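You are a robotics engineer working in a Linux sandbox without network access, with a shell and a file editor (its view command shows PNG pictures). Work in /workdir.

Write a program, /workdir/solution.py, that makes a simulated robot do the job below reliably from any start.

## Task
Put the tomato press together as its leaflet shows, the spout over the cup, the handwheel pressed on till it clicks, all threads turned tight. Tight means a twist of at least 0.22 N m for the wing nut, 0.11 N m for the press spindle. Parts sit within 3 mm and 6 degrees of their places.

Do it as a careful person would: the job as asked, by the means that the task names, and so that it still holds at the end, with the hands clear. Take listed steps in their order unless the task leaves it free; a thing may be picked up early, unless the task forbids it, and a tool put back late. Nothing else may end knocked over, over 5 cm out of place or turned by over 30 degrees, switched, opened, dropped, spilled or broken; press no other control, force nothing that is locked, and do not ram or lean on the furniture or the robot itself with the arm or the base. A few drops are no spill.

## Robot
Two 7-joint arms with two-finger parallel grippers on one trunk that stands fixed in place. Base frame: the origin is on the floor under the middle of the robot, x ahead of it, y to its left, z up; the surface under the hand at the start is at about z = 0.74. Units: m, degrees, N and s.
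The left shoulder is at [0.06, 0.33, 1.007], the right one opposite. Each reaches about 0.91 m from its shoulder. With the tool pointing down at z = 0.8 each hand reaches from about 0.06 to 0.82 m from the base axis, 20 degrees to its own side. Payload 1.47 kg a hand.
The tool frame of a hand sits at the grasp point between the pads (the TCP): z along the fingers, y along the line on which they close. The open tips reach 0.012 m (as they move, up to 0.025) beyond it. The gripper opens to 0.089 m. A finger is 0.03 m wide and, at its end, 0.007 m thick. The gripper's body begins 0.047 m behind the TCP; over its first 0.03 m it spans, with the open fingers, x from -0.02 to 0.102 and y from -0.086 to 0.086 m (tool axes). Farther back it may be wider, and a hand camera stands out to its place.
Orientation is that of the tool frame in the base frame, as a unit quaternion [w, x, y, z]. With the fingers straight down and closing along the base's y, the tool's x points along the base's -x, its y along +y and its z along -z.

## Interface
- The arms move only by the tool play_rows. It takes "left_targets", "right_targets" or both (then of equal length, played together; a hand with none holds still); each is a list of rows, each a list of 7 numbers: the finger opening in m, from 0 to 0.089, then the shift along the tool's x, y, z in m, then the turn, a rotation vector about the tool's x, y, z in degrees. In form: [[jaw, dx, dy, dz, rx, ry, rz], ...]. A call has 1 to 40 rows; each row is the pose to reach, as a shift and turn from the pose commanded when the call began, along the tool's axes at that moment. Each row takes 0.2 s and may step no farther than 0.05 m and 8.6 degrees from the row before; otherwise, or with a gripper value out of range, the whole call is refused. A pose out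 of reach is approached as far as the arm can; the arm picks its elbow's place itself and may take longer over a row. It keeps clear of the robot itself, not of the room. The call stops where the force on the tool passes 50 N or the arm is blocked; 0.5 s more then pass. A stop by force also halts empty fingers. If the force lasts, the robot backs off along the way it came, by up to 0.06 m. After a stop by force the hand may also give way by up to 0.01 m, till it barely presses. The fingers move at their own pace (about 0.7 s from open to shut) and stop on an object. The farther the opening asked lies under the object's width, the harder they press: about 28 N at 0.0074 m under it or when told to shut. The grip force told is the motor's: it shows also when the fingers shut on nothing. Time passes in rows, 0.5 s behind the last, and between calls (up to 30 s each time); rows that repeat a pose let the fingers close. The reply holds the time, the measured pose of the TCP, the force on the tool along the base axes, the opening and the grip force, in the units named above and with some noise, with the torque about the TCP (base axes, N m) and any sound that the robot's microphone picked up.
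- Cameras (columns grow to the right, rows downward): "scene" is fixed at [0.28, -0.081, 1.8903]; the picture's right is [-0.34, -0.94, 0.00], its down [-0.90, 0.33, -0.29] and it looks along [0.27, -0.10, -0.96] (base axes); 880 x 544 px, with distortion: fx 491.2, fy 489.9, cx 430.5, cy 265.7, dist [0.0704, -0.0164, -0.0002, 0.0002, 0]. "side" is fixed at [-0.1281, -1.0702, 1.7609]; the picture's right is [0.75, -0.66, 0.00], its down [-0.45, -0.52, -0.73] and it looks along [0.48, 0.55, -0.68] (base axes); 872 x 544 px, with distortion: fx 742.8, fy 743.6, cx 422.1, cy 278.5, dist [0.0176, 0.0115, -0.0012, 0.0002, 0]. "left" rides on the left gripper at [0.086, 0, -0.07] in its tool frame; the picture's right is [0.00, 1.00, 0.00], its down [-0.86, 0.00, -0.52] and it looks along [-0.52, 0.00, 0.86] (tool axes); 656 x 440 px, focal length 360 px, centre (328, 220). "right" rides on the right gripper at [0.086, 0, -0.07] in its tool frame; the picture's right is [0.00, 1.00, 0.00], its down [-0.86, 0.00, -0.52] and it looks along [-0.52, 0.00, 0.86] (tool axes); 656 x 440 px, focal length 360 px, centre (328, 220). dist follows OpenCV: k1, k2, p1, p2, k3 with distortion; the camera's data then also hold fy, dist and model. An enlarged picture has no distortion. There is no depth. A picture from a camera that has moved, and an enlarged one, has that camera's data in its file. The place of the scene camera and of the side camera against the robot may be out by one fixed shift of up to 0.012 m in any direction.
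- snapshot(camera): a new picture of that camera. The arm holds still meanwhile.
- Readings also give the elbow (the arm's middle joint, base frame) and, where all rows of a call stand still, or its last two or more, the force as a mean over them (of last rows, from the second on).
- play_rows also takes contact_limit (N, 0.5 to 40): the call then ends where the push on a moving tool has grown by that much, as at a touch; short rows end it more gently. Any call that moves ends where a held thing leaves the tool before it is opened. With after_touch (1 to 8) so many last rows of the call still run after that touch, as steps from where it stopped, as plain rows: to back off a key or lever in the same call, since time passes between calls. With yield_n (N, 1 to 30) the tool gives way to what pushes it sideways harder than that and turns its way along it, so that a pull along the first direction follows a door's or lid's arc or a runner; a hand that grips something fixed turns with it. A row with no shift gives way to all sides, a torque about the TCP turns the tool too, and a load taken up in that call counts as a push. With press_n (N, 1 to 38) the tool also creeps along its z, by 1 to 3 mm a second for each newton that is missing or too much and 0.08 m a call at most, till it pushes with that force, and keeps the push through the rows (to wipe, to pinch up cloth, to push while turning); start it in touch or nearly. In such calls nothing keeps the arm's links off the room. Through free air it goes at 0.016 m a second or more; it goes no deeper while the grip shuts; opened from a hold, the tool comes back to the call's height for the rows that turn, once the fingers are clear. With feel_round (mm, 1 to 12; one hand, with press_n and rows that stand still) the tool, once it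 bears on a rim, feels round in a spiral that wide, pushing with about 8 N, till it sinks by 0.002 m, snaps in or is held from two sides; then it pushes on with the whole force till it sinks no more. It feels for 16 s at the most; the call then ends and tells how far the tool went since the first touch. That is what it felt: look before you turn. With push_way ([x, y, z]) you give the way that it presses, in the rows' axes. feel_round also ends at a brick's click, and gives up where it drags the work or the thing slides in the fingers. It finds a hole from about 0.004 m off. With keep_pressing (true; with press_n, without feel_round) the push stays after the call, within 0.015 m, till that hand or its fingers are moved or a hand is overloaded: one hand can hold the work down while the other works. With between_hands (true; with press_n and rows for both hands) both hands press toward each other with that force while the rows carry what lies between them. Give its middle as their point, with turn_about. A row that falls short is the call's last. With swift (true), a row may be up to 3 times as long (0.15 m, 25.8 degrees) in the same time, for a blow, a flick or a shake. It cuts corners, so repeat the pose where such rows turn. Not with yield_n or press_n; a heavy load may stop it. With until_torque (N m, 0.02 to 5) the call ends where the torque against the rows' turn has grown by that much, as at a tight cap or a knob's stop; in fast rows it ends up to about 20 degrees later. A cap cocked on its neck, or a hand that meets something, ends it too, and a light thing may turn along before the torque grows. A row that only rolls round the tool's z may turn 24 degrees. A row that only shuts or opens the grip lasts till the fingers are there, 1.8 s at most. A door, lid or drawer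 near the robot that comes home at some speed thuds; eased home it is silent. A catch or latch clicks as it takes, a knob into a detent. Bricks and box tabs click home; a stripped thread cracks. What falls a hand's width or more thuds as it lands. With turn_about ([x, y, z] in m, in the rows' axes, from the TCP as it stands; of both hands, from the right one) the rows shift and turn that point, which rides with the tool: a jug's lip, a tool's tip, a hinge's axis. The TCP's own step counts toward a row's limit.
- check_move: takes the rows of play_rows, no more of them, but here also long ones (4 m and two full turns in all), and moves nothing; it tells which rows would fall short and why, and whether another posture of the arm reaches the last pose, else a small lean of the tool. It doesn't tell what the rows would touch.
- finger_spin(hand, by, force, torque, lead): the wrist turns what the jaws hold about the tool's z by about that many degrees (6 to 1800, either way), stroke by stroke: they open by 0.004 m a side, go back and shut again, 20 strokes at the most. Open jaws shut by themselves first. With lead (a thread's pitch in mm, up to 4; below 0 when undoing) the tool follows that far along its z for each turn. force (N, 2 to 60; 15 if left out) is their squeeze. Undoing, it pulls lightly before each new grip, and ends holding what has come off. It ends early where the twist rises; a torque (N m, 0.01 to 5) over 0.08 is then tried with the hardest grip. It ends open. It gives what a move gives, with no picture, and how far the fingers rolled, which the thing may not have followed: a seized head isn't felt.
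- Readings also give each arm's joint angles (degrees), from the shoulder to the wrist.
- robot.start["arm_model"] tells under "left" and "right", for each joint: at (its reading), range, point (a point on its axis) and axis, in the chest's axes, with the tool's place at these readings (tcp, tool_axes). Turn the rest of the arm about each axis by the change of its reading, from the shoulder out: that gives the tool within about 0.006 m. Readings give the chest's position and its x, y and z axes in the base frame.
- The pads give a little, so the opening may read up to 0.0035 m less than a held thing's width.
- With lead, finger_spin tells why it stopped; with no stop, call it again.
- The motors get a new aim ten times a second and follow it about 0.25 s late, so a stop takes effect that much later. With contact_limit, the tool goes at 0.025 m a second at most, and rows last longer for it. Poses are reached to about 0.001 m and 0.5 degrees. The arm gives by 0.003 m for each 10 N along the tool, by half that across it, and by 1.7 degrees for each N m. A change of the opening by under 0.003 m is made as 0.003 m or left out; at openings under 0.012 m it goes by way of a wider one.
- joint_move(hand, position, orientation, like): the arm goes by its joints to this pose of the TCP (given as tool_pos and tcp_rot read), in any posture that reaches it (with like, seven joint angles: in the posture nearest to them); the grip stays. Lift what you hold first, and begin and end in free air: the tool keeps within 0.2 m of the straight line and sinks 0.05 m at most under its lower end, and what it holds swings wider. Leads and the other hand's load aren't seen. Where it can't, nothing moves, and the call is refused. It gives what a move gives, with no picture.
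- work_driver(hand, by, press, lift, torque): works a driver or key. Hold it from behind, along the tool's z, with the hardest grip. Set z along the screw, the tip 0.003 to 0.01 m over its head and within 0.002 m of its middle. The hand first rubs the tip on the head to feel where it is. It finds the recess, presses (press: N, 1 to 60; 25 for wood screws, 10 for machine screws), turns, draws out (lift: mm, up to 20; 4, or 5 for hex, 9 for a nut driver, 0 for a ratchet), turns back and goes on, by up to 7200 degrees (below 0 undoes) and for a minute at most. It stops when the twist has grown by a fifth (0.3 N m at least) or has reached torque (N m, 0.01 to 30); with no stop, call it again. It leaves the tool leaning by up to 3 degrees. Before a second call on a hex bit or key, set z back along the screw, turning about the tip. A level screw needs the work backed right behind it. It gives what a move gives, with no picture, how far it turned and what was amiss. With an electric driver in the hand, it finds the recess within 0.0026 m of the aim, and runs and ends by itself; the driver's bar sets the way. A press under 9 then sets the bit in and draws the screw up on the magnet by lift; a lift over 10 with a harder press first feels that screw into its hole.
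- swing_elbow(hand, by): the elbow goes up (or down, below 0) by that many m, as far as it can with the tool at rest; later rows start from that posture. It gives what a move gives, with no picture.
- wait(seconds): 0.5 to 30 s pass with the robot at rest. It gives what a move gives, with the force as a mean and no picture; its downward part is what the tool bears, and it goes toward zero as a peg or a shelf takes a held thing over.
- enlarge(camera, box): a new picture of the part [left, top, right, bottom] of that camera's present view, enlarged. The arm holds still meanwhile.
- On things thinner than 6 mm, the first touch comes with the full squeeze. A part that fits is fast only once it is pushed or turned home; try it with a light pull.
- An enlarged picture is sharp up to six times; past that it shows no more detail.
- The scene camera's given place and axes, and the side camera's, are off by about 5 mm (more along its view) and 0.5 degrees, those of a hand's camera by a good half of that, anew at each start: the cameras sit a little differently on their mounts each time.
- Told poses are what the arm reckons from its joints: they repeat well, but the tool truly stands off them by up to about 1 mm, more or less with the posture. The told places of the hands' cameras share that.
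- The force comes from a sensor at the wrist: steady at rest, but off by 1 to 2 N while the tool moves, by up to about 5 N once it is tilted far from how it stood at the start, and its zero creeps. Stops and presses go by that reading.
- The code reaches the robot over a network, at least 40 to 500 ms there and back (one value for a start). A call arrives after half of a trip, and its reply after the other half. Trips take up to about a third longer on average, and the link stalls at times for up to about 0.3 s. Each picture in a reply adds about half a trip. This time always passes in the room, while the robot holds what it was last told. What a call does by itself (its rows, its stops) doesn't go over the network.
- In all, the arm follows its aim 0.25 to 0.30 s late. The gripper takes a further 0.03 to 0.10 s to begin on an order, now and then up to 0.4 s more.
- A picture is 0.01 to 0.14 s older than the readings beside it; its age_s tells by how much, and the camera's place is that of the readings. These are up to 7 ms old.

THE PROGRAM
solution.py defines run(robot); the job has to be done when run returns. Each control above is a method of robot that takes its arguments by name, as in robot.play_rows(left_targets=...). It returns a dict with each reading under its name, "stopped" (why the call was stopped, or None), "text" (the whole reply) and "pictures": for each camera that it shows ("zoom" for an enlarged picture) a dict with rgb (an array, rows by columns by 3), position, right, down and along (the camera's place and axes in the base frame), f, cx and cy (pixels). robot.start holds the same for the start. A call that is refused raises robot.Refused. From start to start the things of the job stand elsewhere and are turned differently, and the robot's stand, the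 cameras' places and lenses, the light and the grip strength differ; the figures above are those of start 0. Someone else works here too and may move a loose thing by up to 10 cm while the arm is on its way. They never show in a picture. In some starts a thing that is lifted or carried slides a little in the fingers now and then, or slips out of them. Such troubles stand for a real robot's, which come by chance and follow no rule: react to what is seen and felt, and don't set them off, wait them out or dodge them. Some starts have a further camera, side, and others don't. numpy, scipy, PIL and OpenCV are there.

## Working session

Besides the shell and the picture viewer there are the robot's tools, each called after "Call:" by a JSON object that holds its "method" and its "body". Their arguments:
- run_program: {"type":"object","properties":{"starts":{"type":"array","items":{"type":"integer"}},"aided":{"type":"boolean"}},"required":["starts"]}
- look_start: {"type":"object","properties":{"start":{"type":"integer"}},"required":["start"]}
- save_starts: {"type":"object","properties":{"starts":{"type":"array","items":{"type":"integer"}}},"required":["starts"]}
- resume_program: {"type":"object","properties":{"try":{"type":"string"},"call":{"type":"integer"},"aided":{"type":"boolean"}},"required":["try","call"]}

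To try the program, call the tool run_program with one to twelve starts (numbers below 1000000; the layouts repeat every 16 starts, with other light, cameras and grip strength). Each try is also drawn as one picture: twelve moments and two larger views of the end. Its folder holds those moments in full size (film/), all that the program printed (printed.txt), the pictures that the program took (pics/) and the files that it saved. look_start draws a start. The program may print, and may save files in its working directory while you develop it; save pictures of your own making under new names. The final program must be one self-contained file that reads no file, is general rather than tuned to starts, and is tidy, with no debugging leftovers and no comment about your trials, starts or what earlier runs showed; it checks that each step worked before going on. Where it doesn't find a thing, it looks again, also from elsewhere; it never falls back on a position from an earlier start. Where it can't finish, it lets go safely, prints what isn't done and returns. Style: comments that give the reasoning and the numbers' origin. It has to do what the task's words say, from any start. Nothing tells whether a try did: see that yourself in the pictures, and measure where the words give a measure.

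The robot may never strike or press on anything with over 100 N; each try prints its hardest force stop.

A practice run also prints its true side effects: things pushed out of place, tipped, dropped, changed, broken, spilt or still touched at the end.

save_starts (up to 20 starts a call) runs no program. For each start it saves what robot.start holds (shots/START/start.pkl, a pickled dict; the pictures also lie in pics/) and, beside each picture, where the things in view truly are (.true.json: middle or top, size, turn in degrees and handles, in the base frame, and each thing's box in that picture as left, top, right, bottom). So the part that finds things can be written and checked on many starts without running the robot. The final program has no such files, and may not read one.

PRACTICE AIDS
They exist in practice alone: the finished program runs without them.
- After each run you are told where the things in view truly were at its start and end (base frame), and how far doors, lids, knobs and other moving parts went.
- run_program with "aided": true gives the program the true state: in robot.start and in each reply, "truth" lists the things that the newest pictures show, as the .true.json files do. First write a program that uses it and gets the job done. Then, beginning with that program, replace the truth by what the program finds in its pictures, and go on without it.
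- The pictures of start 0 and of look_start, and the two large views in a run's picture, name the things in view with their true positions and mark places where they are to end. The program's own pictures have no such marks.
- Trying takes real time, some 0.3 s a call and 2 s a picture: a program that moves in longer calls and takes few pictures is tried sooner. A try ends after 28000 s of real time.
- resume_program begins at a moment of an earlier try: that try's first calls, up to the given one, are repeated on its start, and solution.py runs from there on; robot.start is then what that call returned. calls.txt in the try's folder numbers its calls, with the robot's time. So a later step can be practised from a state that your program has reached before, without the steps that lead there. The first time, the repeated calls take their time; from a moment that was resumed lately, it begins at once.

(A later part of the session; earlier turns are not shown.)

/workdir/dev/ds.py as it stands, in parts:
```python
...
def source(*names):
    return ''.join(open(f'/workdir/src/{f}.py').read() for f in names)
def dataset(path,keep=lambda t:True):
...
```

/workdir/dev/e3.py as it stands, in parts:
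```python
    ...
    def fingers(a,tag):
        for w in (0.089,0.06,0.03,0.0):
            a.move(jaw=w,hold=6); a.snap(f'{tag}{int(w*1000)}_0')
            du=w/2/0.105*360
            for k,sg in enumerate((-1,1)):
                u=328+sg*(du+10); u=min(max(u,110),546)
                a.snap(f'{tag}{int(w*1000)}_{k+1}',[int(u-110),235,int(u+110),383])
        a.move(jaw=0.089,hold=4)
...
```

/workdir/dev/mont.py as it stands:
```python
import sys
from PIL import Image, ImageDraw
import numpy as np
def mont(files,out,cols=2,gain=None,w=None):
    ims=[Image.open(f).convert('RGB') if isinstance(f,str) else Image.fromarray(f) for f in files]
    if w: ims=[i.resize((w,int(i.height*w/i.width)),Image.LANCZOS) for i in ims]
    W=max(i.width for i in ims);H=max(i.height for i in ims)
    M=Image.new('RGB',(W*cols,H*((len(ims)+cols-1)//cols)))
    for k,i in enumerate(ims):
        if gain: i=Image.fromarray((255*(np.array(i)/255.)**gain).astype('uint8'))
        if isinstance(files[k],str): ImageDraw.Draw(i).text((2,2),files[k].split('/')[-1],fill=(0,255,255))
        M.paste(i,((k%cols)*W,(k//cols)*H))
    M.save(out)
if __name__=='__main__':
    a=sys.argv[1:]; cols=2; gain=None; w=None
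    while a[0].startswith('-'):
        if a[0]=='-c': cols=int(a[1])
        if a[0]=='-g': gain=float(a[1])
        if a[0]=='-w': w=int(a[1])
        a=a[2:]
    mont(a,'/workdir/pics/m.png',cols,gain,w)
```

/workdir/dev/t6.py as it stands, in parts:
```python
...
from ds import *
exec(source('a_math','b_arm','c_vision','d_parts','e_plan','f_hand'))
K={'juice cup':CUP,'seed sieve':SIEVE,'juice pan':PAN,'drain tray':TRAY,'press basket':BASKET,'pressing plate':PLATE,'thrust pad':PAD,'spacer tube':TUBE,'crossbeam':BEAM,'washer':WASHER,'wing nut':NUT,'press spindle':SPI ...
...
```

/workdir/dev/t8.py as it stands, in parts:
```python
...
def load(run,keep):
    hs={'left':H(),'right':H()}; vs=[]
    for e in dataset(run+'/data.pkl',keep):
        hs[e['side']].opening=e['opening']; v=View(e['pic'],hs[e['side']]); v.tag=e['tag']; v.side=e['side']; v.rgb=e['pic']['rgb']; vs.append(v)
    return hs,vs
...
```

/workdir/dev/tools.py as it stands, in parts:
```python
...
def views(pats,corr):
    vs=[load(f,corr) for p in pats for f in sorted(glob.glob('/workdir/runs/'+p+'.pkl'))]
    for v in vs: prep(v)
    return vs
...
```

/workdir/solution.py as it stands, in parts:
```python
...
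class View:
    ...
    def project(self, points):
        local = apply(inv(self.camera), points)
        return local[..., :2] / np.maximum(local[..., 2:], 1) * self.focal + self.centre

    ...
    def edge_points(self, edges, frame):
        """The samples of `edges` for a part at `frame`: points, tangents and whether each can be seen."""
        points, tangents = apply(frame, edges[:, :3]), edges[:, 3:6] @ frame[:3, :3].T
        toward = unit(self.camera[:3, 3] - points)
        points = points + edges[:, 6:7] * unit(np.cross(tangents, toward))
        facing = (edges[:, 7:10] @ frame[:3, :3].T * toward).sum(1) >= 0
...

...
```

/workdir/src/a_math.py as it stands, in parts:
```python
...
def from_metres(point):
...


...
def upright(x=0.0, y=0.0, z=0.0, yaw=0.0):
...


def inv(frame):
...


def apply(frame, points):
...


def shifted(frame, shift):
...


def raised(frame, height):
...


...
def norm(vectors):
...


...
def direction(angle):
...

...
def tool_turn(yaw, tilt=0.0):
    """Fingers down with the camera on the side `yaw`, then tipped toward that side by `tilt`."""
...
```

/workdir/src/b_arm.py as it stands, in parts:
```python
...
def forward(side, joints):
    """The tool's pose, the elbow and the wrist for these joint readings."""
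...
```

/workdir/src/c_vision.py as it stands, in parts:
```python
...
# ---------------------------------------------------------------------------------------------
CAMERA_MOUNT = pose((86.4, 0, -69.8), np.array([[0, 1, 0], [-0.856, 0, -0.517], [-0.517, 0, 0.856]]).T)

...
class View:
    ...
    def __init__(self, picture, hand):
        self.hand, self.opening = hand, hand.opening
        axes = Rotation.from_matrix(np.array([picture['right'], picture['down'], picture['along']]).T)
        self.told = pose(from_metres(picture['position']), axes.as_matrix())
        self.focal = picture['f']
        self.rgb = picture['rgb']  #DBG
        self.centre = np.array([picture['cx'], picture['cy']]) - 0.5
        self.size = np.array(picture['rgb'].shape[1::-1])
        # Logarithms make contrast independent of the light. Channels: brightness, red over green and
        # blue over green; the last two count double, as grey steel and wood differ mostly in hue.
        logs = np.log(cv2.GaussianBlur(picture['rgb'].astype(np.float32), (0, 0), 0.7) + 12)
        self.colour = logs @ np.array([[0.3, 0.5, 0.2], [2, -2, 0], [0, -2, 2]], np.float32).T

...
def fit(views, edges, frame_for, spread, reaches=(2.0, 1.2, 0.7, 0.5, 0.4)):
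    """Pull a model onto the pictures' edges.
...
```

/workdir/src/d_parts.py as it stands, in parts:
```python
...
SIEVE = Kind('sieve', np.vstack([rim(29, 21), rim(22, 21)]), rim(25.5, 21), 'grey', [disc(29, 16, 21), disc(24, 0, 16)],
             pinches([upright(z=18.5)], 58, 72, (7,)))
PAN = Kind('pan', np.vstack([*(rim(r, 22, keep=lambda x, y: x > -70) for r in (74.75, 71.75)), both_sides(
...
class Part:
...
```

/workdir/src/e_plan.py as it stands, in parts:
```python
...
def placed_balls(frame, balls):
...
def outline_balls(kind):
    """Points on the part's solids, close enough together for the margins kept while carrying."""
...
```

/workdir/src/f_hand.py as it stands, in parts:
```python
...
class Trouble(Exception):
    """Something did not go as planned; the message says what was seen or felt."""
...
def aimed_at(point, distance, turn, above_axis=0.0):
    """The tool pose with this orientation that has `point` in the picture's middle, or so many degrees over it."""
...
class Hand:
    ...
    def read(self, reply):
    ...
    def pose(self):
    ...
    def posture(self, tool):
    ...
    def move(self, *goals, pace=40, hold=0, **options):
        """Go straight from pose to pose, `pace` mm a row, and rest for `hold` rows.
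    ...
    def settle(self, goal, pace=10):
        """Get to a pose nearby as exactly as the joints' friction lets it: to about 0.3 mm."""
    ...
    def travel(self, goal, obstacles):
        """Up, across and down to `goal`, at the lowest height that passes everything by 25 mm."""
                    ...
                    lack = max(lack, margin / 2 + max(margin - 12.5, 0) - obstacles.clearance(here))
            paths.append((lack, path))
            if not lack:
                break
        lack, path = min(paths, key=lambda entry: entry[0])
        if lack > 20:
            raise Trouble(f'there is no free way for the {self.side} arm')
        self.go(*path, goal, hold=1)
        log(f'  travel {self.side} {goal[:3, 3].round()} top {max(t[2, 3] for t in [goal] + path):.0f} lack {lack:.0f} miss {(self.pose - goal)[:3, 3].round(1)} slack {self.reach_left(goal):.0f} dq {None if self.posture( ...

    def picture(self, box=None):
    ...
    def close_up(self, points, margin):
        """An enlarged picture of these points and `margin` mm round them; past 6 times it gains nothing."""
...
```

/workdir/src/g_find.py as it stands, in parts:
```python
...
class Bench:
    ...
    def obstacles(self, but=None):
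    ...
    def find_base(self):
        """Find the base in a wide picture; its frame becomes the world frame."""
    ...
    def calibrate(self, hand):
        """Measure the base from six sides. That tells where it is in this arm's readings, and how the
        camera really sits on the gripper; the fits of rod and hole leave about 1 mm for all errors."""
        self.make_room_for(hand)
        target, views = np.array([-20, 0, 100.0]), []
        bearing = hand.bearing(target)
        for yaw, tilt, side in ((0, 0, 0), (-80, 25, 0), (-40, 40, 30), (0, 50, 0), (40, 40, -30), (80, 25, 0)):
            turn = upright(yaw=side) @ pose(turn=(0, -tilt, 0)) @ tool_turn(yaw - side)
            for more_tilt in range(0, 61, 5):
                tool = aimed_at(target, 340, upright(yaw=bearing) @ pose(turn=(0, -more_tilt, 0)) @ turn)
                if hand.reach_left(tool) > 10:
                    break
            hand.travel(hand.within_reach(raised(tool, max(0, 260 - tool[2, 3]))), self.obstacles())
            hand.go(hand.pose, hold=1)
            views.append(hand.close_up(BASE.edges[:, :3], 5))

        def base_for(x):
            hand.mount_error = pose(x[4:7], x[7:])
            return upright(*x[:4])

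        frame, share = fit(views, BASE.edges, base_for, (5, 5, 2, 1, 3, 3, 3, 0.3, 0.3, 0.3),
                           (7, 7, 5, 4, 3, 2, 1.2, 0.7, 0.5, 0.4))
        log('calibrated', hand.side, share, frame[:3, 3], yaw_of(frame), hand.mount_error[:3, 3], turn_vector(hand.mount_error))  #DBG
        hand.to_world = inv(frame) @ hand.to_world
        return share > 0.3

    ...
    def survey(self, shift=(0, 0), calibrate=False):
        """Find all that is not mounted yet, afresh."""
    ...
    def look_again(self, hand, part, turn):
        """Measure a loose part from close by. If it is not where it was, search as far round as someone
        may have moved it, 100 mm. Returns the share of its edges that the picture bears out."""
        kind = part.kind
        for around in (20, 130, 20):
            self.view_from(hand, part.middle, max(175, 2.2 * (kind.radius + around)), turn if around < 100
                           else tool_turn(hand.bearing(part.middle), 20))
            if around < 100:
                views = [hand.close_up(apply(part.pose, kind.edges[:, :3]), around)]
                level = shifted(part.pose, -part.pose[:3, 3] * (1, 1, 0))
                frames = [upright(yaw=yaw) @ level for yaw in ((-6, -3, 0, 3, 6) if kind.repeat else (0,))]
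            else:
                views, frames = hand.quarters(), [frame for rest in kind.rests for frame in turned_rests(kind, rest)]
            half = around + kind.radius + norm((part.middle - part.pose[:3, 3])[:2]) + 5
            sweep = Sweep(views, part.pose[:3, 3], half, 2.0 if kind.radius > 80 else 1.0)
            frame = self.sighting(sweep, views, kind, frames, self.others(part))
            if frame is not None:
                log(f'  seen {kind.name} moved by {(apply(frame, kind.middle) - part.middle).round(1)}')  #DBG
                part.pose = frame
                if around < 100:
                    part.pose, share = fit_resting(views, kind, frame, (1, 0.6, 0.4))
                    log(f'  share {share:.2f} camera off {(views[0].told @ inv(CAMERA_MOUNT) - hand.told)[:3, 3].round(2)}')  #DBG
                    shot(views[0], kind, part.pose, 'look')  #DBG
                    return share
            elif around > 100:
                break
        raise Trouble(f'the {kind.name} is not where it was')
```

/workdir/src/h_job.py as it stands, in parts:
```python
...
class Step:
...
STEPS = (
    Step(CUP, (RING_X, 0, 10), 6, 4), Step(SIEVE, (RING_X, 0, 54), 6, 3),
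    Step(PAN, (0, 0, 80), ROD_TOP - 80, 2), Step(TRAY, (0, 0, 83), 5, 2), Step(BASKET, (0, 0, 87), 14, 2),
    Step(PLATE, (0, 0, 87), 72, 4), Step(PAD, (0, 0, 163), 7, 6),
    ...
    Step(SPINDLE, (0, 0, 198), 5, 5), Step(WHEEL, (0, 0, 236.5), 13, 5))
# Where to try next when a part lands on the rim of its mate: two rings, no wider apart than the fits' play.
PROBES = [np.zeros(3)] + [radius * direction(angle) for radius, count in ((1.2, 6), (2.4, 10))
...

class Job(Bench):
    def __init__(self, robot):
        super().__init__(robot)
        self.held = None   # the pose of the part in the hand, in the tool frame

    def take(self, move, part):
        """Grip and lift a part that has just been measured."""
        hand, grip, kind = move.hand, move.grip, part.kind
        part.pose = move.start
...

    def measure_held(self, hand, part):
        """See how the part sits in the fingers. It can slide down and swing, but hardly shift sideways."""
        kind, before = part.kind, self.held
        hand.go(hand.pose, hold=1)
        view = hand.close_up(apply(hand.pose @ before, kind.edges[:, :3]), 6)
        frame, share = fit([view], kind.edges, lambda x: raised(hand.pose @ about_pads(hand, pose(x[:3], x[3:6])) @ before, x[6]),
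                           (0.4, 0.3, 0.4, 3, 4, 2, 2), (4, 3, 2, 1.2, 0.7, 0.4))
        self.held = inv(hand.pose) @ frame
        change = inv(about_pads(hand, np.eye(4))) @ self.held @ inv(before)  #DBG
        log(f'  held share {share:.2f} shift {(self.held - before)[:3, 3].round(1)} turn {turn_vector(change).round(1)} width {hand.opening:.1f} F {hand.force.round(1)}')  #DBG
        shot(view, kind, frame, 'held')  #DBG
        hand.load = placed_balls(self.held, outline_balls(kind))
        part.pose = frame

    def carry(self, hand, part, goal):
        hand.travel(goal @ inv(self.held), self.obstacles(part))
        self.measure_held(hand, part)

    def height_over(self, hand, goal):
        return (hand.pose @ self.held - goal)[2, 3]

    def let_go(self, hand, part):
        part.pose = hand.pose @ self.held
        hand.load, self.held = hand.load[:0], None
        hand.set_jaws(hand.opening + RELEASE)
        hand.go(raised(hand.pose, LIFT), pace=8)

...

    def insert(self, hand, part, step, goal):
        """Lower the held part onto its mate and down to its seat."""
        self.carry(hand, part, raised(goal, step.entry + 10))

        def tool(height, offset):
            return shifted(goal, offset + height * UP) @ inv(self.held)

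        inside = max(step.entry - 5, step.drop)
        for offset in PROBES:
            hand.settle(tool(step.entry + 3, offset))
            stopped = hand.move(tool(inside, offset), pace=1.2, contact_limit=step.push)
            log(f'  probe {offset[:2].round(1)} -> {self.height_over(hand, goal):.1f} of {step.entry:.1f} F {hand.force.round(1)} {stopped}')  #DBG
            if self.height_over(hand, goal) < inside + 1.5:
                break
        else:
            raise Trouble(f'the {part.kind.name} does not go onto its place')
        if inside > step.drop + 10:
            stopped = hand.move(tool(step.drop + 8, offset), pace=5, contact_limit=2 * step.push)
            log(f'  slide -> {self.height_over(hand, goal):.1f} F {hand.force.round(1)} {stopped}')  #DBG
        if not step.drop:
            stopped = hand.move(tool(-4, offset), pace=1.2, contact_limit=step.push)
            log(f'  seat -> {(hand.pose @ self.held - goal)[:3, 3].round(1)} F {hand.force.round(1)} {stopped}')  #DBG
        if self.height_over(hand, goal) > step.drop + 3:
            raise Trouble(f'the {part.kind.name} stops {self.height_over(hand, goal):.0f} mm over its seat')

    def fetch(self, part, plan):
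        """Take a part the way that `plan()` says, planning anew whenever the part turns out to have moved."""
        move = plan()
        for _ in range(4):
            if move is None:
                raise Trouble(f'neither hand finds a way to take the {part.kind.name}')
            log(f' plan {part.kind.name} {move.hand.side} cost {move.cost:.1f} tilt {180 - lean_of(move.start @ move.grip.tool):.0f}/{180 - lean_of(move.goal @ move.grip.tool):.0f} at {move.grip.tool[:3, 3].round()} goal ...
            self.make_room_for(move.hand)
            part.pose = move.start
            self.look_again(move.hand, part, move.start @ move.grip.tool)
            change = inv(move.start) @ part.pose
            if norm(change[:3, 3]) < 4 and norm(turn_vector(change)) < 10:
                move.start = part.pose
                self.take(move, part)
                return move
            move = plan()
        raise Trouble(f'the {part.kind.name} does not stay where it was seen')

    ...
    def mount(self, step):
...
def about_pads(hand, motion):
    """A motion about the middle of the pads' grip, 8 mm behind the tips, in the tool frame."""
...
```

```bash
cd /workdir; df -h /workdir | tail -1; du -sh runs
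cat > dev/harness.py <<'E'
import pickle, sys, os, time, traceback
np.set_printoptions(precision=2, suppress=True, linewidth=200)
_T0 = time.time(); _N = [0]; _SH = [0]
def log(*a): print(f'[{_N[0]}]', *[round(float(x), 2) if isinstance(x, (float, np.floating)) else x for x in a], flush=True)
def shot(view, kind, frame, tag):
    im = np.ascontiguousarray(view.rgb[..., ::-1]).copy()
    for x, y in view.project(view.edge_points(kind.edges, frame)[0]): cv2.circle(im, (int(round(x)), int(round(y))), 1, (0, 255, 0), -1)
    cv2.imwrite(f's{_N[0]:04d}_{kind.name.replace(" ", "")}_{tag}.jpg', im)
class Proxy:
    def __init__(s, robot): s._r = robot; s.start = dict(robot.start); s.Refused = robot.Refused
    def __getattr__(s, name):
        f = getattr(s._r, name)
        def call(**kw):
            r = f(**kw); _N[0] += 1; s.last = r
            if r.get('truth'): s.truth = r['truth']
            return r
        return call
KINDS = {k.name: k for k in (BASE, LEAFLET, RACK, *LOOSE_KINDS)}
def save(job, i, extra=None):
    st = dict(call=_N[0], step=i, parts=[(p.kind.name, p.pose, p.mounted) for p in job.parts], held=job.held, extra=extra,
              hands=[{k: getattr(h, k) for k in ('to_world', 'mount_error', 'table_colour', 'jaws', 'load', 'focal', 'size')} for h in job.hands])
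    pickle.dump(st, open(f'state_{i}.pkl', 'wb')); log(f'STATE {i} call {_N[0]} t {job.hands[0].reply["t"]:.0f}/{job.hands[1].reply["t"]:.0f} cpu {time.process_time():.0f} real {time.time() - _T0:.0f}')
def restore(robot, path):
    st = pickle.load(open(path, 'rb')); _N[0] = st['call']
    robot.start['pictures'] = {s: dict(f=360, rgb=np.zeros((440, 656, 3))) for s in ('left', 'right')}
    job = Job(robot); job.parts = [Part(KINDS[n], p, m) for n, p, m in st['parts']]; job.held = st['held']
    for h, d in zip(job.hands, st['hands']): h.__dict__.update(d)
    return job, st
def run(robot):
    sys.stdout = open('log.txt', 'w'); robot = Proxy(robot); job = None
    try:
        if RESUME: job, st = restore(robot, RESUME); first = st['step']
        else:
            job = Job(robot); job.find_base(); job.survey(calibrate=True); first = 0
        if 'experiment' in globals(): experiment(job, robot, st if RESUME else None)
        else:
            for i in range(first, min(LAST + 1, len(STEPS))):
                save(job, i); job.mount(STEPS[i])
            save(job, i + 1)
    except Exception as e:
        log('EXC', traceback.format_exc() if not isinstance(e, Trouble) else e)
        if job: save(job, 'end')
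    sys.stdout.close(); sys.stdout = sys.__stdout__
E
cat > dev/build.sh <<'E'
#!/bin/bash
# usage: build.sh [resume_state|-] [last_step] [experiment file]
cd /workdir; R=${1:--}; [ "$R" = - ] && R=None || R="'/workdir/runs/$R'"
{ cat src/[a-h]_*.py; echo "RESUME = $R; LAST = ${2:-99}"; cat dev/harness.py; [ -n "$3" ] && cat $3; } > solution.py; python3 -c "import solution"
E
chmod +x dev/build.sh; dev/build.sh - 4
```

```text
/dev/vda        252G  2.3G   79G   3% /
753M	runs
```

Call:
{"method": "run_program", "body": {"starts": [0]}}

```text
start 0: the program ran to its end; ended at 289 s after 190 calls; force stops 0; side effects: tp pan is still touched; picture: runs/011_start0/film.png
truly, at the start (base frame, m): juice cup middle [0.377, -0.172, 0.77], turned -100.0 degrees; seed sieve middle [0.334, -0.008, 0.75], turned 148.0 degrees; juice pan middle [0.668, 0.023, 0.751], turned -88.0 degrees; drain tray middle [0.533, 0.236, 0.749], turned 77.0 degrees; press basket middle [0.52, -0.435, 0.776], turned -90.0 degrees; pressing plate middle [0.637, -0.428, 0.781], turned -88.0 degrees; thrust pad middle [0.423, -0.369, 0.749], turned -40.0 degrees; spacer tube middle [0.561, -0.547, 0.814], turned -90.0 degrees; washer middle [0.491, -0.547, 0.772], turned -90.0 degrees; spacer tube middle [0.618, -0.547, 0.814], turned -90.0 degrees; washer middle [0.491, -0.601, 0.772], turned -90.0 degrees; crossbeam middle [0.731, -0.235, 0.748], turned -86.0 degrees; wing nut middle [0.901, -0.425, 0.751], turned 175.0 degrees; wing nut middle [0.866, -0.474, 0.751], turned 166.0 degrees; press spindle middle [0.512, -0.721, 0.753], turned -140.0 degrees; handwheel middle [0.759, -0.462, 0.754], turned -101.0 degrees
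truly, at the end (base frame, m): juice cup middle [0.514, -0.234, 0.782], turned -114.0 degrees; seed sieve middle [0.514, -0.233, 0.806], turned 118.0 degrees; juice pan middle [0.607, -0.234, 0.953], turned -89.0 degrees; drain tray middle [0.533, 0.236, 0.749], turned 77.0 degrees; press basket middle [0.52, -0.435, 0.776], turned -90.0 degrees; pressing plate middle [0.637, -0.428, 0.781], turned -88.0 degrees; thrust pad middle [0.423, -0.369, 0.749], turned -40.0 degrees; spacer tube middle [0.561, -0.547, 0.814], turned -90.0 degrees; washer middle [0.491, -0.547, 0.772], turned -90.0 degrees; spacer tube middle [0.618, -0.547, 0.814], turned -90.0 degrees; washer middle [0.491, -0.601, 0.772], turned -90.0 degrees; crossbeam middle [0.731, -0.235, 0.748], turned -86.0 degrees; wing nut middle [0.901, -0.425, 0.751], turned 175.0 degrees; wing nut middle [0.866, -0.474, 0.751], turned 166.0 degrees; press spindle middle [0.512, -0.721, 0.753], turned -140.0 degrees; handwheel middle [0.759, -0.462, 0.754], turned -101.0 degrees
```

```bash
cd /workdir; cut -c1-330 runs/011_start0/log.txt
```

```text
[6]   travel left [569. 100. 393.] top 393 lack 0 miss [ 0.3  0.3 -0.4] slack 180 dq [-34  -2  32   1   7  -2  -5]
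[7] base? 0.43 0.74 [ 616.56 -231.65    0.  ] 0.2 red
[8]   travel left [-43.  24. 336.] top 393 lack 0 miss [-0.6 -0.1  1.6] slack 43 dq [-22   6  38  -1 -30   5  13]
[11]   travel left [-139.   -3.  307.] top 338 lack 0 miss [ 0.9 -0.4 -0.3] slack 70 dq [-33  11  51  -2 -36   8  17]
[14]   travel left [-158.  -47.  289.] top 307 lack 0 miss [-0.3  0.5  0.2] slack 73 dq [-32   6  50  -3 -32  14  12]
[17]   travel left [-97.  81. 311.] top 311 lack 0 miss [-0.1 -0.2 -0.6] slack 198 dq [-39   5  39  -3 -37   4  29]
[20]   travel left [ 34. 135. 289.] top 310 lack 0 miss [-0.1 -0.2 -0.7] slack 73 dq [-23  12  36   1 -35  -2  19]
[23]   travel left [-11. 118. 307.] top 307 lack 0 miss [ 0.2 -0.   0.3] slack 70 dq [-21   4  30  -1 -20   2  10]
[25] calibrated left 0.6 [ 3.22 -1.54 -0.02] -0.23 [-1.8  -0.99 -1.26] [0.27 0.1  0.03]
[26]   travel left [-228.  120.  346.] top 346 lack 0 miss [ 0.5 -0.4  0.1] slack 154 dq [-48   1  50   0  -3   1   2]
[32]   travel left [ 57. 131. 346.] top 346 lack 0 miss [-0.8 -0.4 -0.3] slack 10 dq [-16   3  41  -2 -33   7   9]
[38]   travel left [ 72. 380. 346.] top 346 lack 0 miss [0.2 0.3 0. ] slack 114 dq [-33   4  38  -1 -15   3   9]
[44]   travel left [-228.  380.  346.] top 346 lack 0 miss [ 0.  -0.5 -0.4] slack 319 dq [-21  -6  16   0  20   0 -16]
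[50]   travel left [-370.  793.  360.] top 360 lack 0 miss [-0.7  0.1 -0.9] slack 243 dq [ 2  0 -1  0 -1  0  1]
[52]   travel right [ 68.  16. 321.] top 360 lack 0 miss [-0.3  0.   0.3] slack 14 dq [-6  0 12  1 -8  0  3]
[55]   travel right [ -83. -101.  307.] top 322 lack 0 miss [ 0.  -0.7  0.7] slack 267 dq [-8  0  7  0  4  1 -3]
[58]   travel right [ -57. -141.  289.] top 308 lack 0 miss [0.1 0.5 0.2] slack 266 dq [ 4  0 -3  0 -1 -1  1]
[61]   travel right [-130.  -20.  311.] top 311 lack 0 miss [ 0.  -0.4 -0.3] slack 406 dq [ -8   0  12  -1  24   1 -17]
[64]   travel right [-103.  119.  289.] top 310 lack 0 miss [-0.3  0.4 -0.1] slack 266 dq [-51 -13  46   2  25  -9 -18]
[67]   travel right [-114.   73.  307.] top 307 lack 0 miss [-0.1  0.2 -0.2] slack 267 dq [-17  -1  16   0   9   0  -6]
[69] calibrated right 0.6 [ 2.57 -3.18 -0.3 ] -0.22 [-1.24 -0.18 -3.76] [0.01 0.06 0.03]
[70]   travel right [-228. -120.  346.] top 346 lack 0 miss [ 0.8 -0.7 -0.4] slack 361 dq [-23  -1  16  -1  23   3 -19]
[76]   travel right [  72. -120.  346.] top 346 lack 0 miss [-0.2  0.5  0.1] slack 143 dq [-29   1  31   0  -7   0   4]
[82]   travel right [  72. -380.  346.] top 346 lack 0 miss [ 1.3 -0.1  0.4] slack 78 dq [-21   2  28   0 -16  -1   9]
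[88]   travel right [-228. -380.  346.] top 347 lack 0 miss [-1.  -0.1 -1.1] slack 266 dq [-42   1  34  -1  19   8 -15]
[93]     leaflet score 0.93 at [165.  88.  56.] free 109 grey
[93]     rack score 0.86 at [ -75. -340.   74.] free 223 grey
[93]     pan score 0.82 at [ 60. 258.  12.] free 85 grey
[93]     tray score 0.89 at [-88. 470.  18.] free 166 grey
[93]     basket score 0.96 at [-100. -200.   72.] free 90 grey
[93]     handwheel score 0.78 at [ 139. -228.   17.] free 103 grey
[93]     plate score 0.81 at [  16. -192.   44.] free 65 red
[93]     crossbeam score 0.89 at [110.   0.  16.] free 47 red
[93]     cup score 0.95 at [-242.   64.   60.] free 113 grey
[93]     sieve score 0.95 at [-286.  228.   21.] free 142 grey
[93]     tube score 0.89 at [ -60. -312.  126.] free 1 grey
[93]     tube score 0.89 at [ -60. -312.  126.] free -2 grey
[93]     tube score 0.89 at [  -2. -312.  126.] free 1 grey
[93]     washer score 0.95 at [-130. -366.   33.] free 2 grey
[93]     washer score 0.95 at [-130. -366.   33.] free -0 grey
[93]     washer score 0.94 at [-130. -311.   33.] free 2 grey
[93]     pad score 0.90 at [-198. -134.   12.] free 66 yellow
[93]     spindle score 0.52 at [-109. -487.   13.] free 97 grey
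[93]     wing nut score 0.76 at [ 244. -239.   16.] free 61 grey
[93]     wing nut score 0.76 at [ 244. -239.   16.] free -2 grey
[93]     wing nut score 0.65 at [ 280. -190.   16.] free 50 grey
[93] survey [('base', [0.0, 0.0], 0), ('leaflet', [164.0, 87.0], 1), ('rack', [-75.0, -340.0], 0), ('pan', [60.0, 258.0], 2), ('tray', [-88.0, 471.0], 0), ('basket', [-100.0, -200.0], 0), ('handwheel', [139.0, -228.0], 0), ('plate', [17.0, -193.0], 0), ('crossbeam', [111.0, 1.0], 4), ('cup', [-243.0, 63.0], 0), ('sieve', [-286.0
[93] STATE 0 call 93 t 69/119 cpu 38 real 117
[93]  plan cup right cost 0.0 tilt 0/0 at [ 0.  0. 56.] goal [-106.    0.   10.]
[94]   travel right [-258.   55.  151.] top 345 lack 0 miss [-0.4 -0.9 -0.1] slack 358 dq [-63 -29  57  -3  44  18 -36]
[96]     cup score 0.93 at [-242.   63.   60.] free 112 grey
[96]   seen cup moved by [ 0.8 -0.6  0. ]
[96]   share 0.93 camera off [-0.8  -0.02 -0.42]
[98]   travel right [-242.   63.   91.] top 151 lack 0 miss [ 0.2  0.2 -0.3] slack 362 dq [-77 -34  77  -4  53  19 -39]
[100]   low look share 0.98 shift [ 0.  -0.3  0. ]
[108]   gripped 54.3 (want 56) miss [-0.   0.  -0.5] force [ 0.  -0.3 -0.3]
[111]   held share 0.92 shift [-0.2 -0.2  1.3] turn [ 0.2 -0.4 -0. ] width 54.3 F [-0.2 -0.2 -0.6]
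[112]   travel right [-106.   -0.   83.] top 208 lack 0 miss [-0.8 -0.7 -0.5] slack 259 dq [-105  -49  100   -3   49   15  -34]
[114]   held share 0.77 shift [ 0.5 -0.9  0.4] turn [1.1 0.7 0. ] width 54.3 F [ 0.1  0.  -0.8]
[118]   probe [0. 0.] -> 0.9 of 6.0 F [ 0.2 -0.9  0.7] stopped in row 7 (right hand): the force on the tool changed by as much as was asked; the commanded pose now lies on the row's line, as far along as the tool got
[119]   seat -> [0.4 0.1 0.9] F [-0.5 -0.3  0.8] stopped in row 4 (right hand): the force on the tool changed by as much as was asked; the commanded pose now lies on the row's line, as far along as the tool got
[122]   travel right [-153.  -10.  150.] top 150 lack 0 miss [-0.4  0.3 -0.2] slack 375 dq [-67 -23  69  -5  60  18 -42]
[124]  mounted cup share 0.63 off [0.9 0.4 0. ]
[124] STATE 1 call 124 t 69/194 cpu 38 real 164
[124]  plan sieve right cost 0.7 tilt 0/0 at [ 0.  0. 33.] goal [-106.    0.   54.]
[125]   travel right [-299.  215.  112.] top 165 lack 0 miss [ 0.6 -0.5 -0.3] slack 307 dq [-65 -40  61  -4  49  18 -36]
[127]     sieve score 0.84 at [-285.  228.   21.] free 229 grey
[127]   seen sieve moved by [ 1.1 -0.4  0. ]
[127]   share 0.83 camera off [-0.7   0.19 -0.3 ]
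[129]   travel right [-285.  227.   68.] top 112 lack 0 miss [0.2 1.1 0. ] slack 299 dq [-92 -50  90  -5  57  20 -40]
[131]   low look share 0.84 shift [0.5 0.1 0. ]
[139]   gripped 56.2 (want 58) miss [-0.6 -0.   1. ] force [-0.1 -0.6  0. ]
[142]   held share 0.78 shift [ 0.1 -0.2  0.1] turn [0.5 0.3 0. ] width 56.2 F [-0.1 -0.6 -0.4]
[143]   travel right [-106.    0.  102.] top 182 lack 0 miss [1.2 0.9 1. ] slack 253 dq [-106  -47  100   -4   46   14  -33]
[145]   held share 0.65 shift [-0.1  0.4 -0.3] turn [-1.  -0.3  0. ] width 56.2 F [-0.1 -0.5 -0.2]
[149]   probe [0. 0.] -> 7.7 of 6.0 F [-0.2 -0.5 -0.2] stopped in row 4 (right hand): the force on the tool changed by as much as was asked; the commanded pose now lies on the row's line, as far along as the tool got
[153]   probe [1.2 0. ] -> 2.6 of 6.0 F [-0.3 -0.2  0.5] stopped in row 7 (right hand): the force on the tool changed by as much as was asked; the commanded pose now lies on the row's line, as far along as the tool got
[157]   probe [0.6 1. ] -> 2.5 of 6.0 F [-0.5 -0.7  0.9] stopped in row 7 (right hand): the force on the tool changed by as much as was asked; the commanded pose now lies on the row's line, as far along as the tool got
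[158]   seat -> [1.1 1.2 2.5] F [-0.1 -0.5  0.8] stopped in row 3 (right hand): the force on the tool changed by as much as was asked; the commanded pose now lies on the row's line, as far along as the tool got
[161]   travel right [-153.  -10.  155.] top 155 lack 0 miss [-0.1 -0.1 -0. ] slack 373 dq [-67 -23  68  -5  60  18 -42]
[163]  mounted sieve share 0.61 off [0.3 1.2 0. ]
[163] STATE 2 call 163 t 69/249 cpu 39 real 211
[163]  plan pan right cost 0.0 tilt 0/0 at [-91.   0.  27.] goal [ 0.  0. 80.]
[164]   travel right [ 44. 236. 204.] top 254 lack 0 miss [-0.5  0.4 -0.7] slack 10 dq [-159 -115  115   -3   54    9  -16]
[166]     pan score 0.81 at [ 59. 258.  12.] free 86 grey
[166]   seen pan moved by [ 0.5 -0.4  0. ]
[166]   share 0.81 camera off [-0.81 -0.03  0.  ]
[168]   travel right [-31. 254.  62.] top 204 lack 0 miss [-0.8  0.5 -0.7] slack 90 dq [-137 -103  114   -3   59   16  -30]
[170]   low look share 0.87 shift [ 0.3 -0.4  0. ]
[178]   gripped 28.1 (want 27) miss [0.1 0.  0.4] force [-0.5 -0.8  0.1]
[181]   held share 0.79 shift [-0.1  0.7  1.5] turn [ 0.5 -0.8  0.5] width 28.1 F [-0.2 -0.6 -2.6]
[182]   travel right [-91.   0. 251.] top 276 lack 0 miss [-1.1 -0.1 -0.6] slack 189 dq [-31 -31  17  -1  32   7 -25]
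[184]   held share 0.81 shift [0.  0.4 0.3] turn [0.5 0.  0.3] width 28.1 F [ 0.  -0.8 -2.6]
[188]   probe [0. 0.] -> 129.0 of 133.7 F [ 0.  -1.5 -2.2] None
[189]   slide -> 121.9 F [-0.3 -1.  -2.7] stopped in row 4 (right hand): the force on the tool changed by as much as was asked; the commanded pose now lies on the row's line, as far along as the tool got
[190]   seat -> [  0.1  -0.2 121.1] F [-0.3 -1.  -1.4] stopped in row 4 (right hand): the force on the tool changed by as much as was asked; the commanded pose now lies on the row's line, as far along as the tool got
[190] EXC the pan stops 121 mm over its seat
[190] STATE end call 190 t 69/289 cpu 40 real 249
```

```bash
cd /workdir; cat > dev/x1.py <<'E'
def experiment(job, robot, st):
    L, R = job.hands
    p = np.array([0, 94, 203.])
    for i, turn in enumerate((tool_turn(-90, 80), tool_turn(-70, 55))):
        L.travel(aimed_at(p, 150, tool_turn(-90,0) @ np.eye(4) if 0 else upright(yaw=-90+25*i) @ pose(turn=(0, -75+25*i, 0)) @ tool_turn(180-60*i), 0) if 0 else aimed_at(p, 170, tool_turn(-90, 95-30*i), 0), job.obstacles())
        L.go(L.pose, hold=1)
        v = L.close_up(p[None], 14); shot(v, BASE, np.eye(4), 'rod')
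        log(L.pose[:3, 3])
E
dev/build.sh 011_start0/state_end.pkl 99 dev/x1.py
```

```text
(no output)
```

Call:
{"method": "resume_program", "body": {"try": "011_start0", "call": 190}}

```text
start 0: the program ran to its end; ended at 303 s after 7 calls; force stops 0; side effects: tp pan is still touched; picture: runs/012_start0/film.png
truly, at the start (base frame, m): juice cup middle [0.377, -0.172, 0.77], turned -100.0 degrees; seed sieve middle [0.334, -0.008, 0.75], turned 148.0 degrees; juice pan middle [0.668, 0.023, 0.751], turned -88.0 degrees; drain tray middle [0.533, 0.236, 0.749], turned 77.0 degrees; press basket middle [0.52, -0.435, 0.776], turned -90.0 degrees; pressing plate middle [0.637, -0.428, 0.781], turned -88.0 degrees; thrust pad middle [0.423, -0.369, 0.749], turned -40.0 degrees; spacer tube middle [0.561, -0.547, 0.814], turned -90.0 degrees; washer middle [0.491, -0.547, 0.772], turned -90.0 degrees; spacer tube middle [0.618, -0.547, 0.814], turned -90.0 degrees; washer middle [0.491, -0.601, 0.772], turned -90.0 degrees; crossbeam middle [0.731, -0.235, 0.748], turned -86.0 degrees; wing nut middle [0.901, -0.425, 0.751], turned 175.0 degrees; wing nut middle [0.866, -0.474, 0.751], turned 166.0 degrees; press spindle middle [0.512, -0.721, 0.753], turned -140.0 degrees; handwheel middle [0.759, -0.462, 0.754], turned -101.0 degrees
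truly, at the end (base frame, m): juice cup middle [0.514, -0.234, 0.782], turned -114.0 degrees; seed sieve middle [0.514, -0.233, 0.806], turned 118.0 degrees; juice pan middle [0.607, -0.234, 0.953], turned -89.0 degrees; drain tray middle [0.533, 0.236, 0.749], turned 77.0 degrees; press basket middle [0.52, -0.435, 0.776], turned -90.0 degrees; pressing plate middle [0.637, -0.428, 0.781], turned -88.0 degrees; thrust pad middle [0.423, -0.369, 0.749], turned -40.0 degrees; spacer tube middle [0.561, -0.547, 0.814], turned -90.0 degrees; washer middle [0.491, -0.547, 0.772], turned -90.0 degrees; spacer tube middle [0.618, -0.547, 0.814], turned -90.0 degrees; washer middle [0.491, -0.601, 0.772], turned -90.0 degrees; crossbeam middle [0.731, -0.235, 0.748], turned -86.0 degrees; wing nut middle [0.901, -0.425, 0.751], turned 175.0 degrees; wing nut middle [0.866, -0.474, 0.751], turned 166.0 degrees; press spindle middle [0.512, -0.721, 0.753], turned -140.0 degrees; handwheel middle [0.759, -0.462, 0.754], turned -101.0 degrees
```

```bash
cd /workdir; cut -c1-230 runs/012_start0/log.txt; ls runs/012_start0 runs/012_start0/pics; tail -3 runs/012_start0/calls.txt; python3 dev/mont.py -g 0.7 runs/012_start0/pics/*zoom.png runs/011_start0/s0184*.jpg runs/011_start0/s0163*
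```

```text
[192]   travel left [ -0. 170. 198.] top 359 lack 0 miss [-1.1 -0.5 -0.1] slack 136 dq [ 53 -44 -84  -4  80  55 -21]
[194] [ -1.07 169.09 197.92]
[195]   travel left [ -0. 162. 236.] top 236 lack 0 miss [0.2 0.1 0.8] slack 131 dq [ 41  -6 -56  -2  28  21  -8]
[197] [  0.24 162.09 236.82]
runs/012_start0:
calls.txt
film
film.png
log.txt
pics
printed.txt
s0194_base_rod.jpg
s0197_base_rod.jpg
solution.py

runs/012_start0/pics:
226_zoom.json
226_zoom.png
229_zoom.json
229_zoom.png
195 302.2 s play_rows
196 303.2 s play_rows
197 303.3 s enlarge
```

View /workdir/pics/m.png

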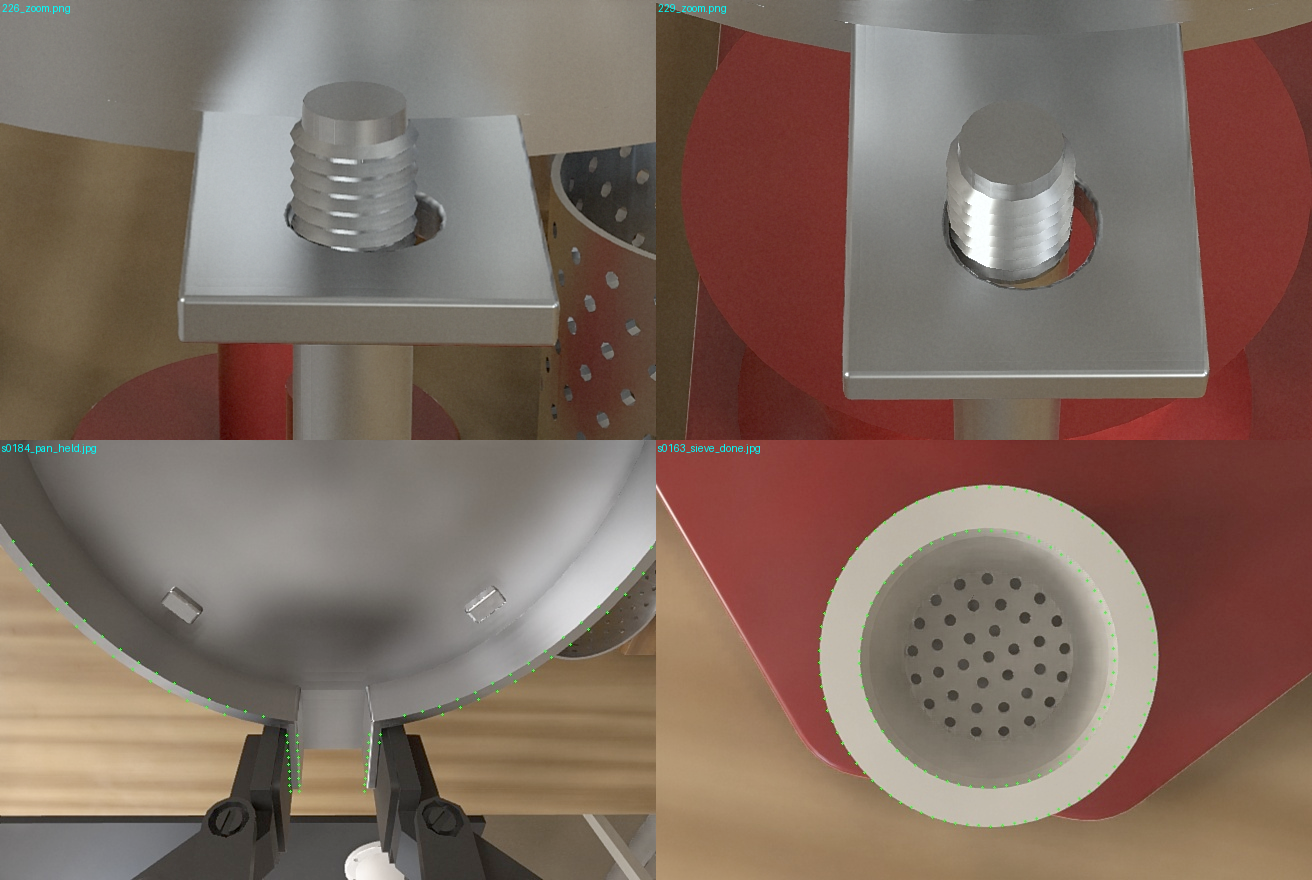

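```bash
cd /workdir; cat > dev/ed.py <<'E'
def sub(f,a,b):
    f='/workdir/src/'+f+'.py'; s=open(f).read(); assert s.count(a)==1,(f,s.count(a),a); open(f,'w').write(s.replace(a,b))
def cut(f,a,b,new):
    f='/workdir/src/'+f+'.py'; s=open(f).read(); i=s.index(a); j=s.index(b,i) if b else len(s); open(f,'w').write(s[:i]+new+s[j:])
E
cat > /tmp/p.py <<'E'
from ed import *
sub('c_vision',"""        self.told = pose(from_metres(picture['position']), axes.as_matrix())
""","""        # The picture's axes are told more finely than the tool's, but its place is told in a frame up to
        # 1 mm off that of the tool readings, so it is taken from those. The arm is at rest.
        tool = pose(hand.told[:3, 3], axes.as_matrix() @ CAMERA_MOUNT[:3, :3].T)
        self.told = tool @ CAMERA_MOUNT
        self.off = from_metres(picture['position']) - self.told[:3, 3]  #DBG
""")
sub('c_vision',"CAMERA_MOUNT = pose((86.4, 0, -69.8), np.array([[0, 1, 0], [-0.856, 0, -0.517], [-0.517, 0, 0.856]]).T)","CAMERA_MOUNT = pose((86.4, 0, -69.8), (0, -31.13, 0)) @ upright(yaw=90)")
sub('g_find',"{(views[0].told @ inv(CAMERA_MOUNT) - hand.told)[:3, 3].round(2)}","{views[0].off.round(2)}")
sub('g_find',"        hand.to_world = inv(frame) @ hand.to_world","        log([v.off for v in views])  #DBG\n        hand.to_world = inv(frame) @ hand.to_world")
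sub('d_parts',"58, 72, (7,)))","58, 72, (2.5, 6), final_tilt=0))")
cut('h_job',"    Step(CUP,","    Step(PAN,","    Step(CUP, (RING_X, 0, 12), 4, 3), Step(SIEVE, (RING_X, 0, 56), 10, 3, 1),\n")
cut('h_job',"# Where to try next","class Job","\n\n")
cut('h_job',"    def measure_held","    def carry",'''    def measure_held(self, hand, part):
        """See whether the part has slid or swung in the fingers. The pads fix it sideways, better than a
        picture can; only a thin wall lets it sag that way. Changes within the picture's error are ignored."""
        kind, before = part.kind, self.held
        hand.go(hand.pose, hold=1)
        view = hand.close_up(apply(hand.pose @ before, kind.edges[:, :3]), 6)
        found = np.zeros(6)

        def held_for(x):
            slide = x[:3] + x[3] * hand.pose[2, :3]
            return about_pads(hand, pose(slide, (x[4], x[5], 0))) @ before

        def frame_for(x):
            found[:] = x
            return hand.pose @ held_for(x)

        frame, share = fit([view], kind.edges, frame_for, (0.3, 0.5, 0.3, 3, 4 if hand.opening < 10 else 0.1, 4),
                           (4, 3, 2, 1.2, 0.7, 0.4))
        log(f'  held share {share:.2f} x {found.round(1)} width {hand.opening:.1f} F {hand.force.round(1)}')  #DBG
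        shot(view, kind, frame, 'held')  #DBG
        if abs(found[3]) > 1.5 or norm(found[4:]) > 1.5:
            self.held = held_for(found * (1, 0, 1, 1, 1, 1))
        hand.load = placed_balls(self.held, outline_balls(kind))
        part.pose = hand.pose @ self.held

''')
cut('h_job',"    def insert","    def fetch",'''    def insert(self, hand, part, step, goal):
        """Lower the held part onto its mate and down to its seat.

        It may land on a rim, or on the ledge where a rod's thread ends. Then it is rubbed round in
        growing circles under a light push till it sinks, and the aim gives way to the side force."""
        self.carry(hand, part, raised(goal, step.entry + 10))
        aim, rubs, last = goal, 0, np.inf
        hand.settle(raised(aim, step.entry + 3) @ inv(self.held))
        free = hand.force
        for _ in range(20):
            heights = [self.height_over(hand, goal)]
            while heights[-1] > (step.drop or -3):
                # The arm stops 0.3 s late, so rows are short wherever a touch is to be expected.
                heights.append(heights[-1] - (4 if step.drop + 12 < heights[-1] < step.entry - 17 else 1.2))
            stopped = hand.move(*(raised(aim, height) @ inv(self.held) for height in heights), contact_limit=step.push)
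            height = self.height_over(hand, goal)
            log(f'  down -> {(hand.pose @ self.held - goal)[:3, 3].round(1)} entry {step.entry:.1f} F {(hand.force - free).round(1)} {stopped and stopped[:70]}')  #DBG
            if height < step.drop + 2.2:
                return
            rubs = rubs + 1 if height > last - 1.5 else 0
            if rubs == len(RUBS):
                break
            last, radius = min(last, height), RUBS[rubs]
            # The arm gives 0.6 mm for each newton. The turn lets either end of a part with two holes find its rod.
            pressed = raised(aim, height - 0.6 * step.push)
            circle = [shifted(pressed, radius * direction(a)) @ upright(yaw=np.degrees(radius / ROD_Y) * direction(a / 1.5)[1])
                      for a in range(0, 765, 45)]
            stopped = hand.move(*(frame @ inv(self.held) for frame in (pressed, *circle, pressed)), hold=2, contact_limit=15)
            side = (hand.force - free) * (1, 1, 0)
            aim = shifted(aim, (hand.pose @ self.held - aim)[:3, 3] * (1, 1, 0) * (norm(side) > 1.5) + side / 8)
            log(f'  rub {radius} -> {(hand.pose @ self.held - goal)[:3, 3].round(1)} F {(hand.force - free).round(1)} aim {(aim - goal)[:2, 3].round(1)} {stopped and stopped[:70]}')  #DBG
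        raise Trouble(f'the {part.kind.name} stops {height:.0f} mm over its seat')

''')
sub('h_job',"class Job(Bench)","RUBS = (1.0, 1.0, 1.6, 1.6, 2.4, 3.2)\n\n\nclass Job(Bench)")
sub('f_hand',"dq {None if self.posture(goal) is None else (self.joints - self.posture(goal)).round().astype(int)}","elbow {forward(self.side, self.joints)[1][2]:.0f}/{0 if self.posture(goal) is None else forward(self.side, self.posture(goal))[1][2]:.0f} q7 {self.joints[6]:.0f}")
E
PYTHONPATH=dev python3 /tmp/p.py; python3 -c "
exec(open('src/a_math.py').read()); print(pose((86.4, 0, -69.8), (0, -31.13, 0)) @ upright(yaw=90))
import json; j=json.load(open('runs/012_start0/pics/226_zoom.json')); print(j)"; dev/build.sh - 13
```

```text
[[ 1.90069407e-16 -8.55996511e-01 -5.16981598e-01  8.64000000e+01]
 [ 1.00000000e+00  2.22044605e-16  0.00000000e+00  0.00000000e+00]
 [ 1.14792975e-16 -5.16981598e-01  8.55996511e-01 -6.98000000e+01]
 [ 0.00000000e+00  0.00000000e+00  0.00000000e+00  1.00000000e+00]]
{'position': [0.6193, 0.0142, 1.0176], 'right': [-1.0, -0.0008, 0.0046], 'down': [-0.0045, 0.4394, -0.8982], 'along': [-0.0013, -0.8982, -0.4394], 'f': 2167.4, 'cx': 343.0, 'cy': 217.0, 'age_s': 0.047}
```

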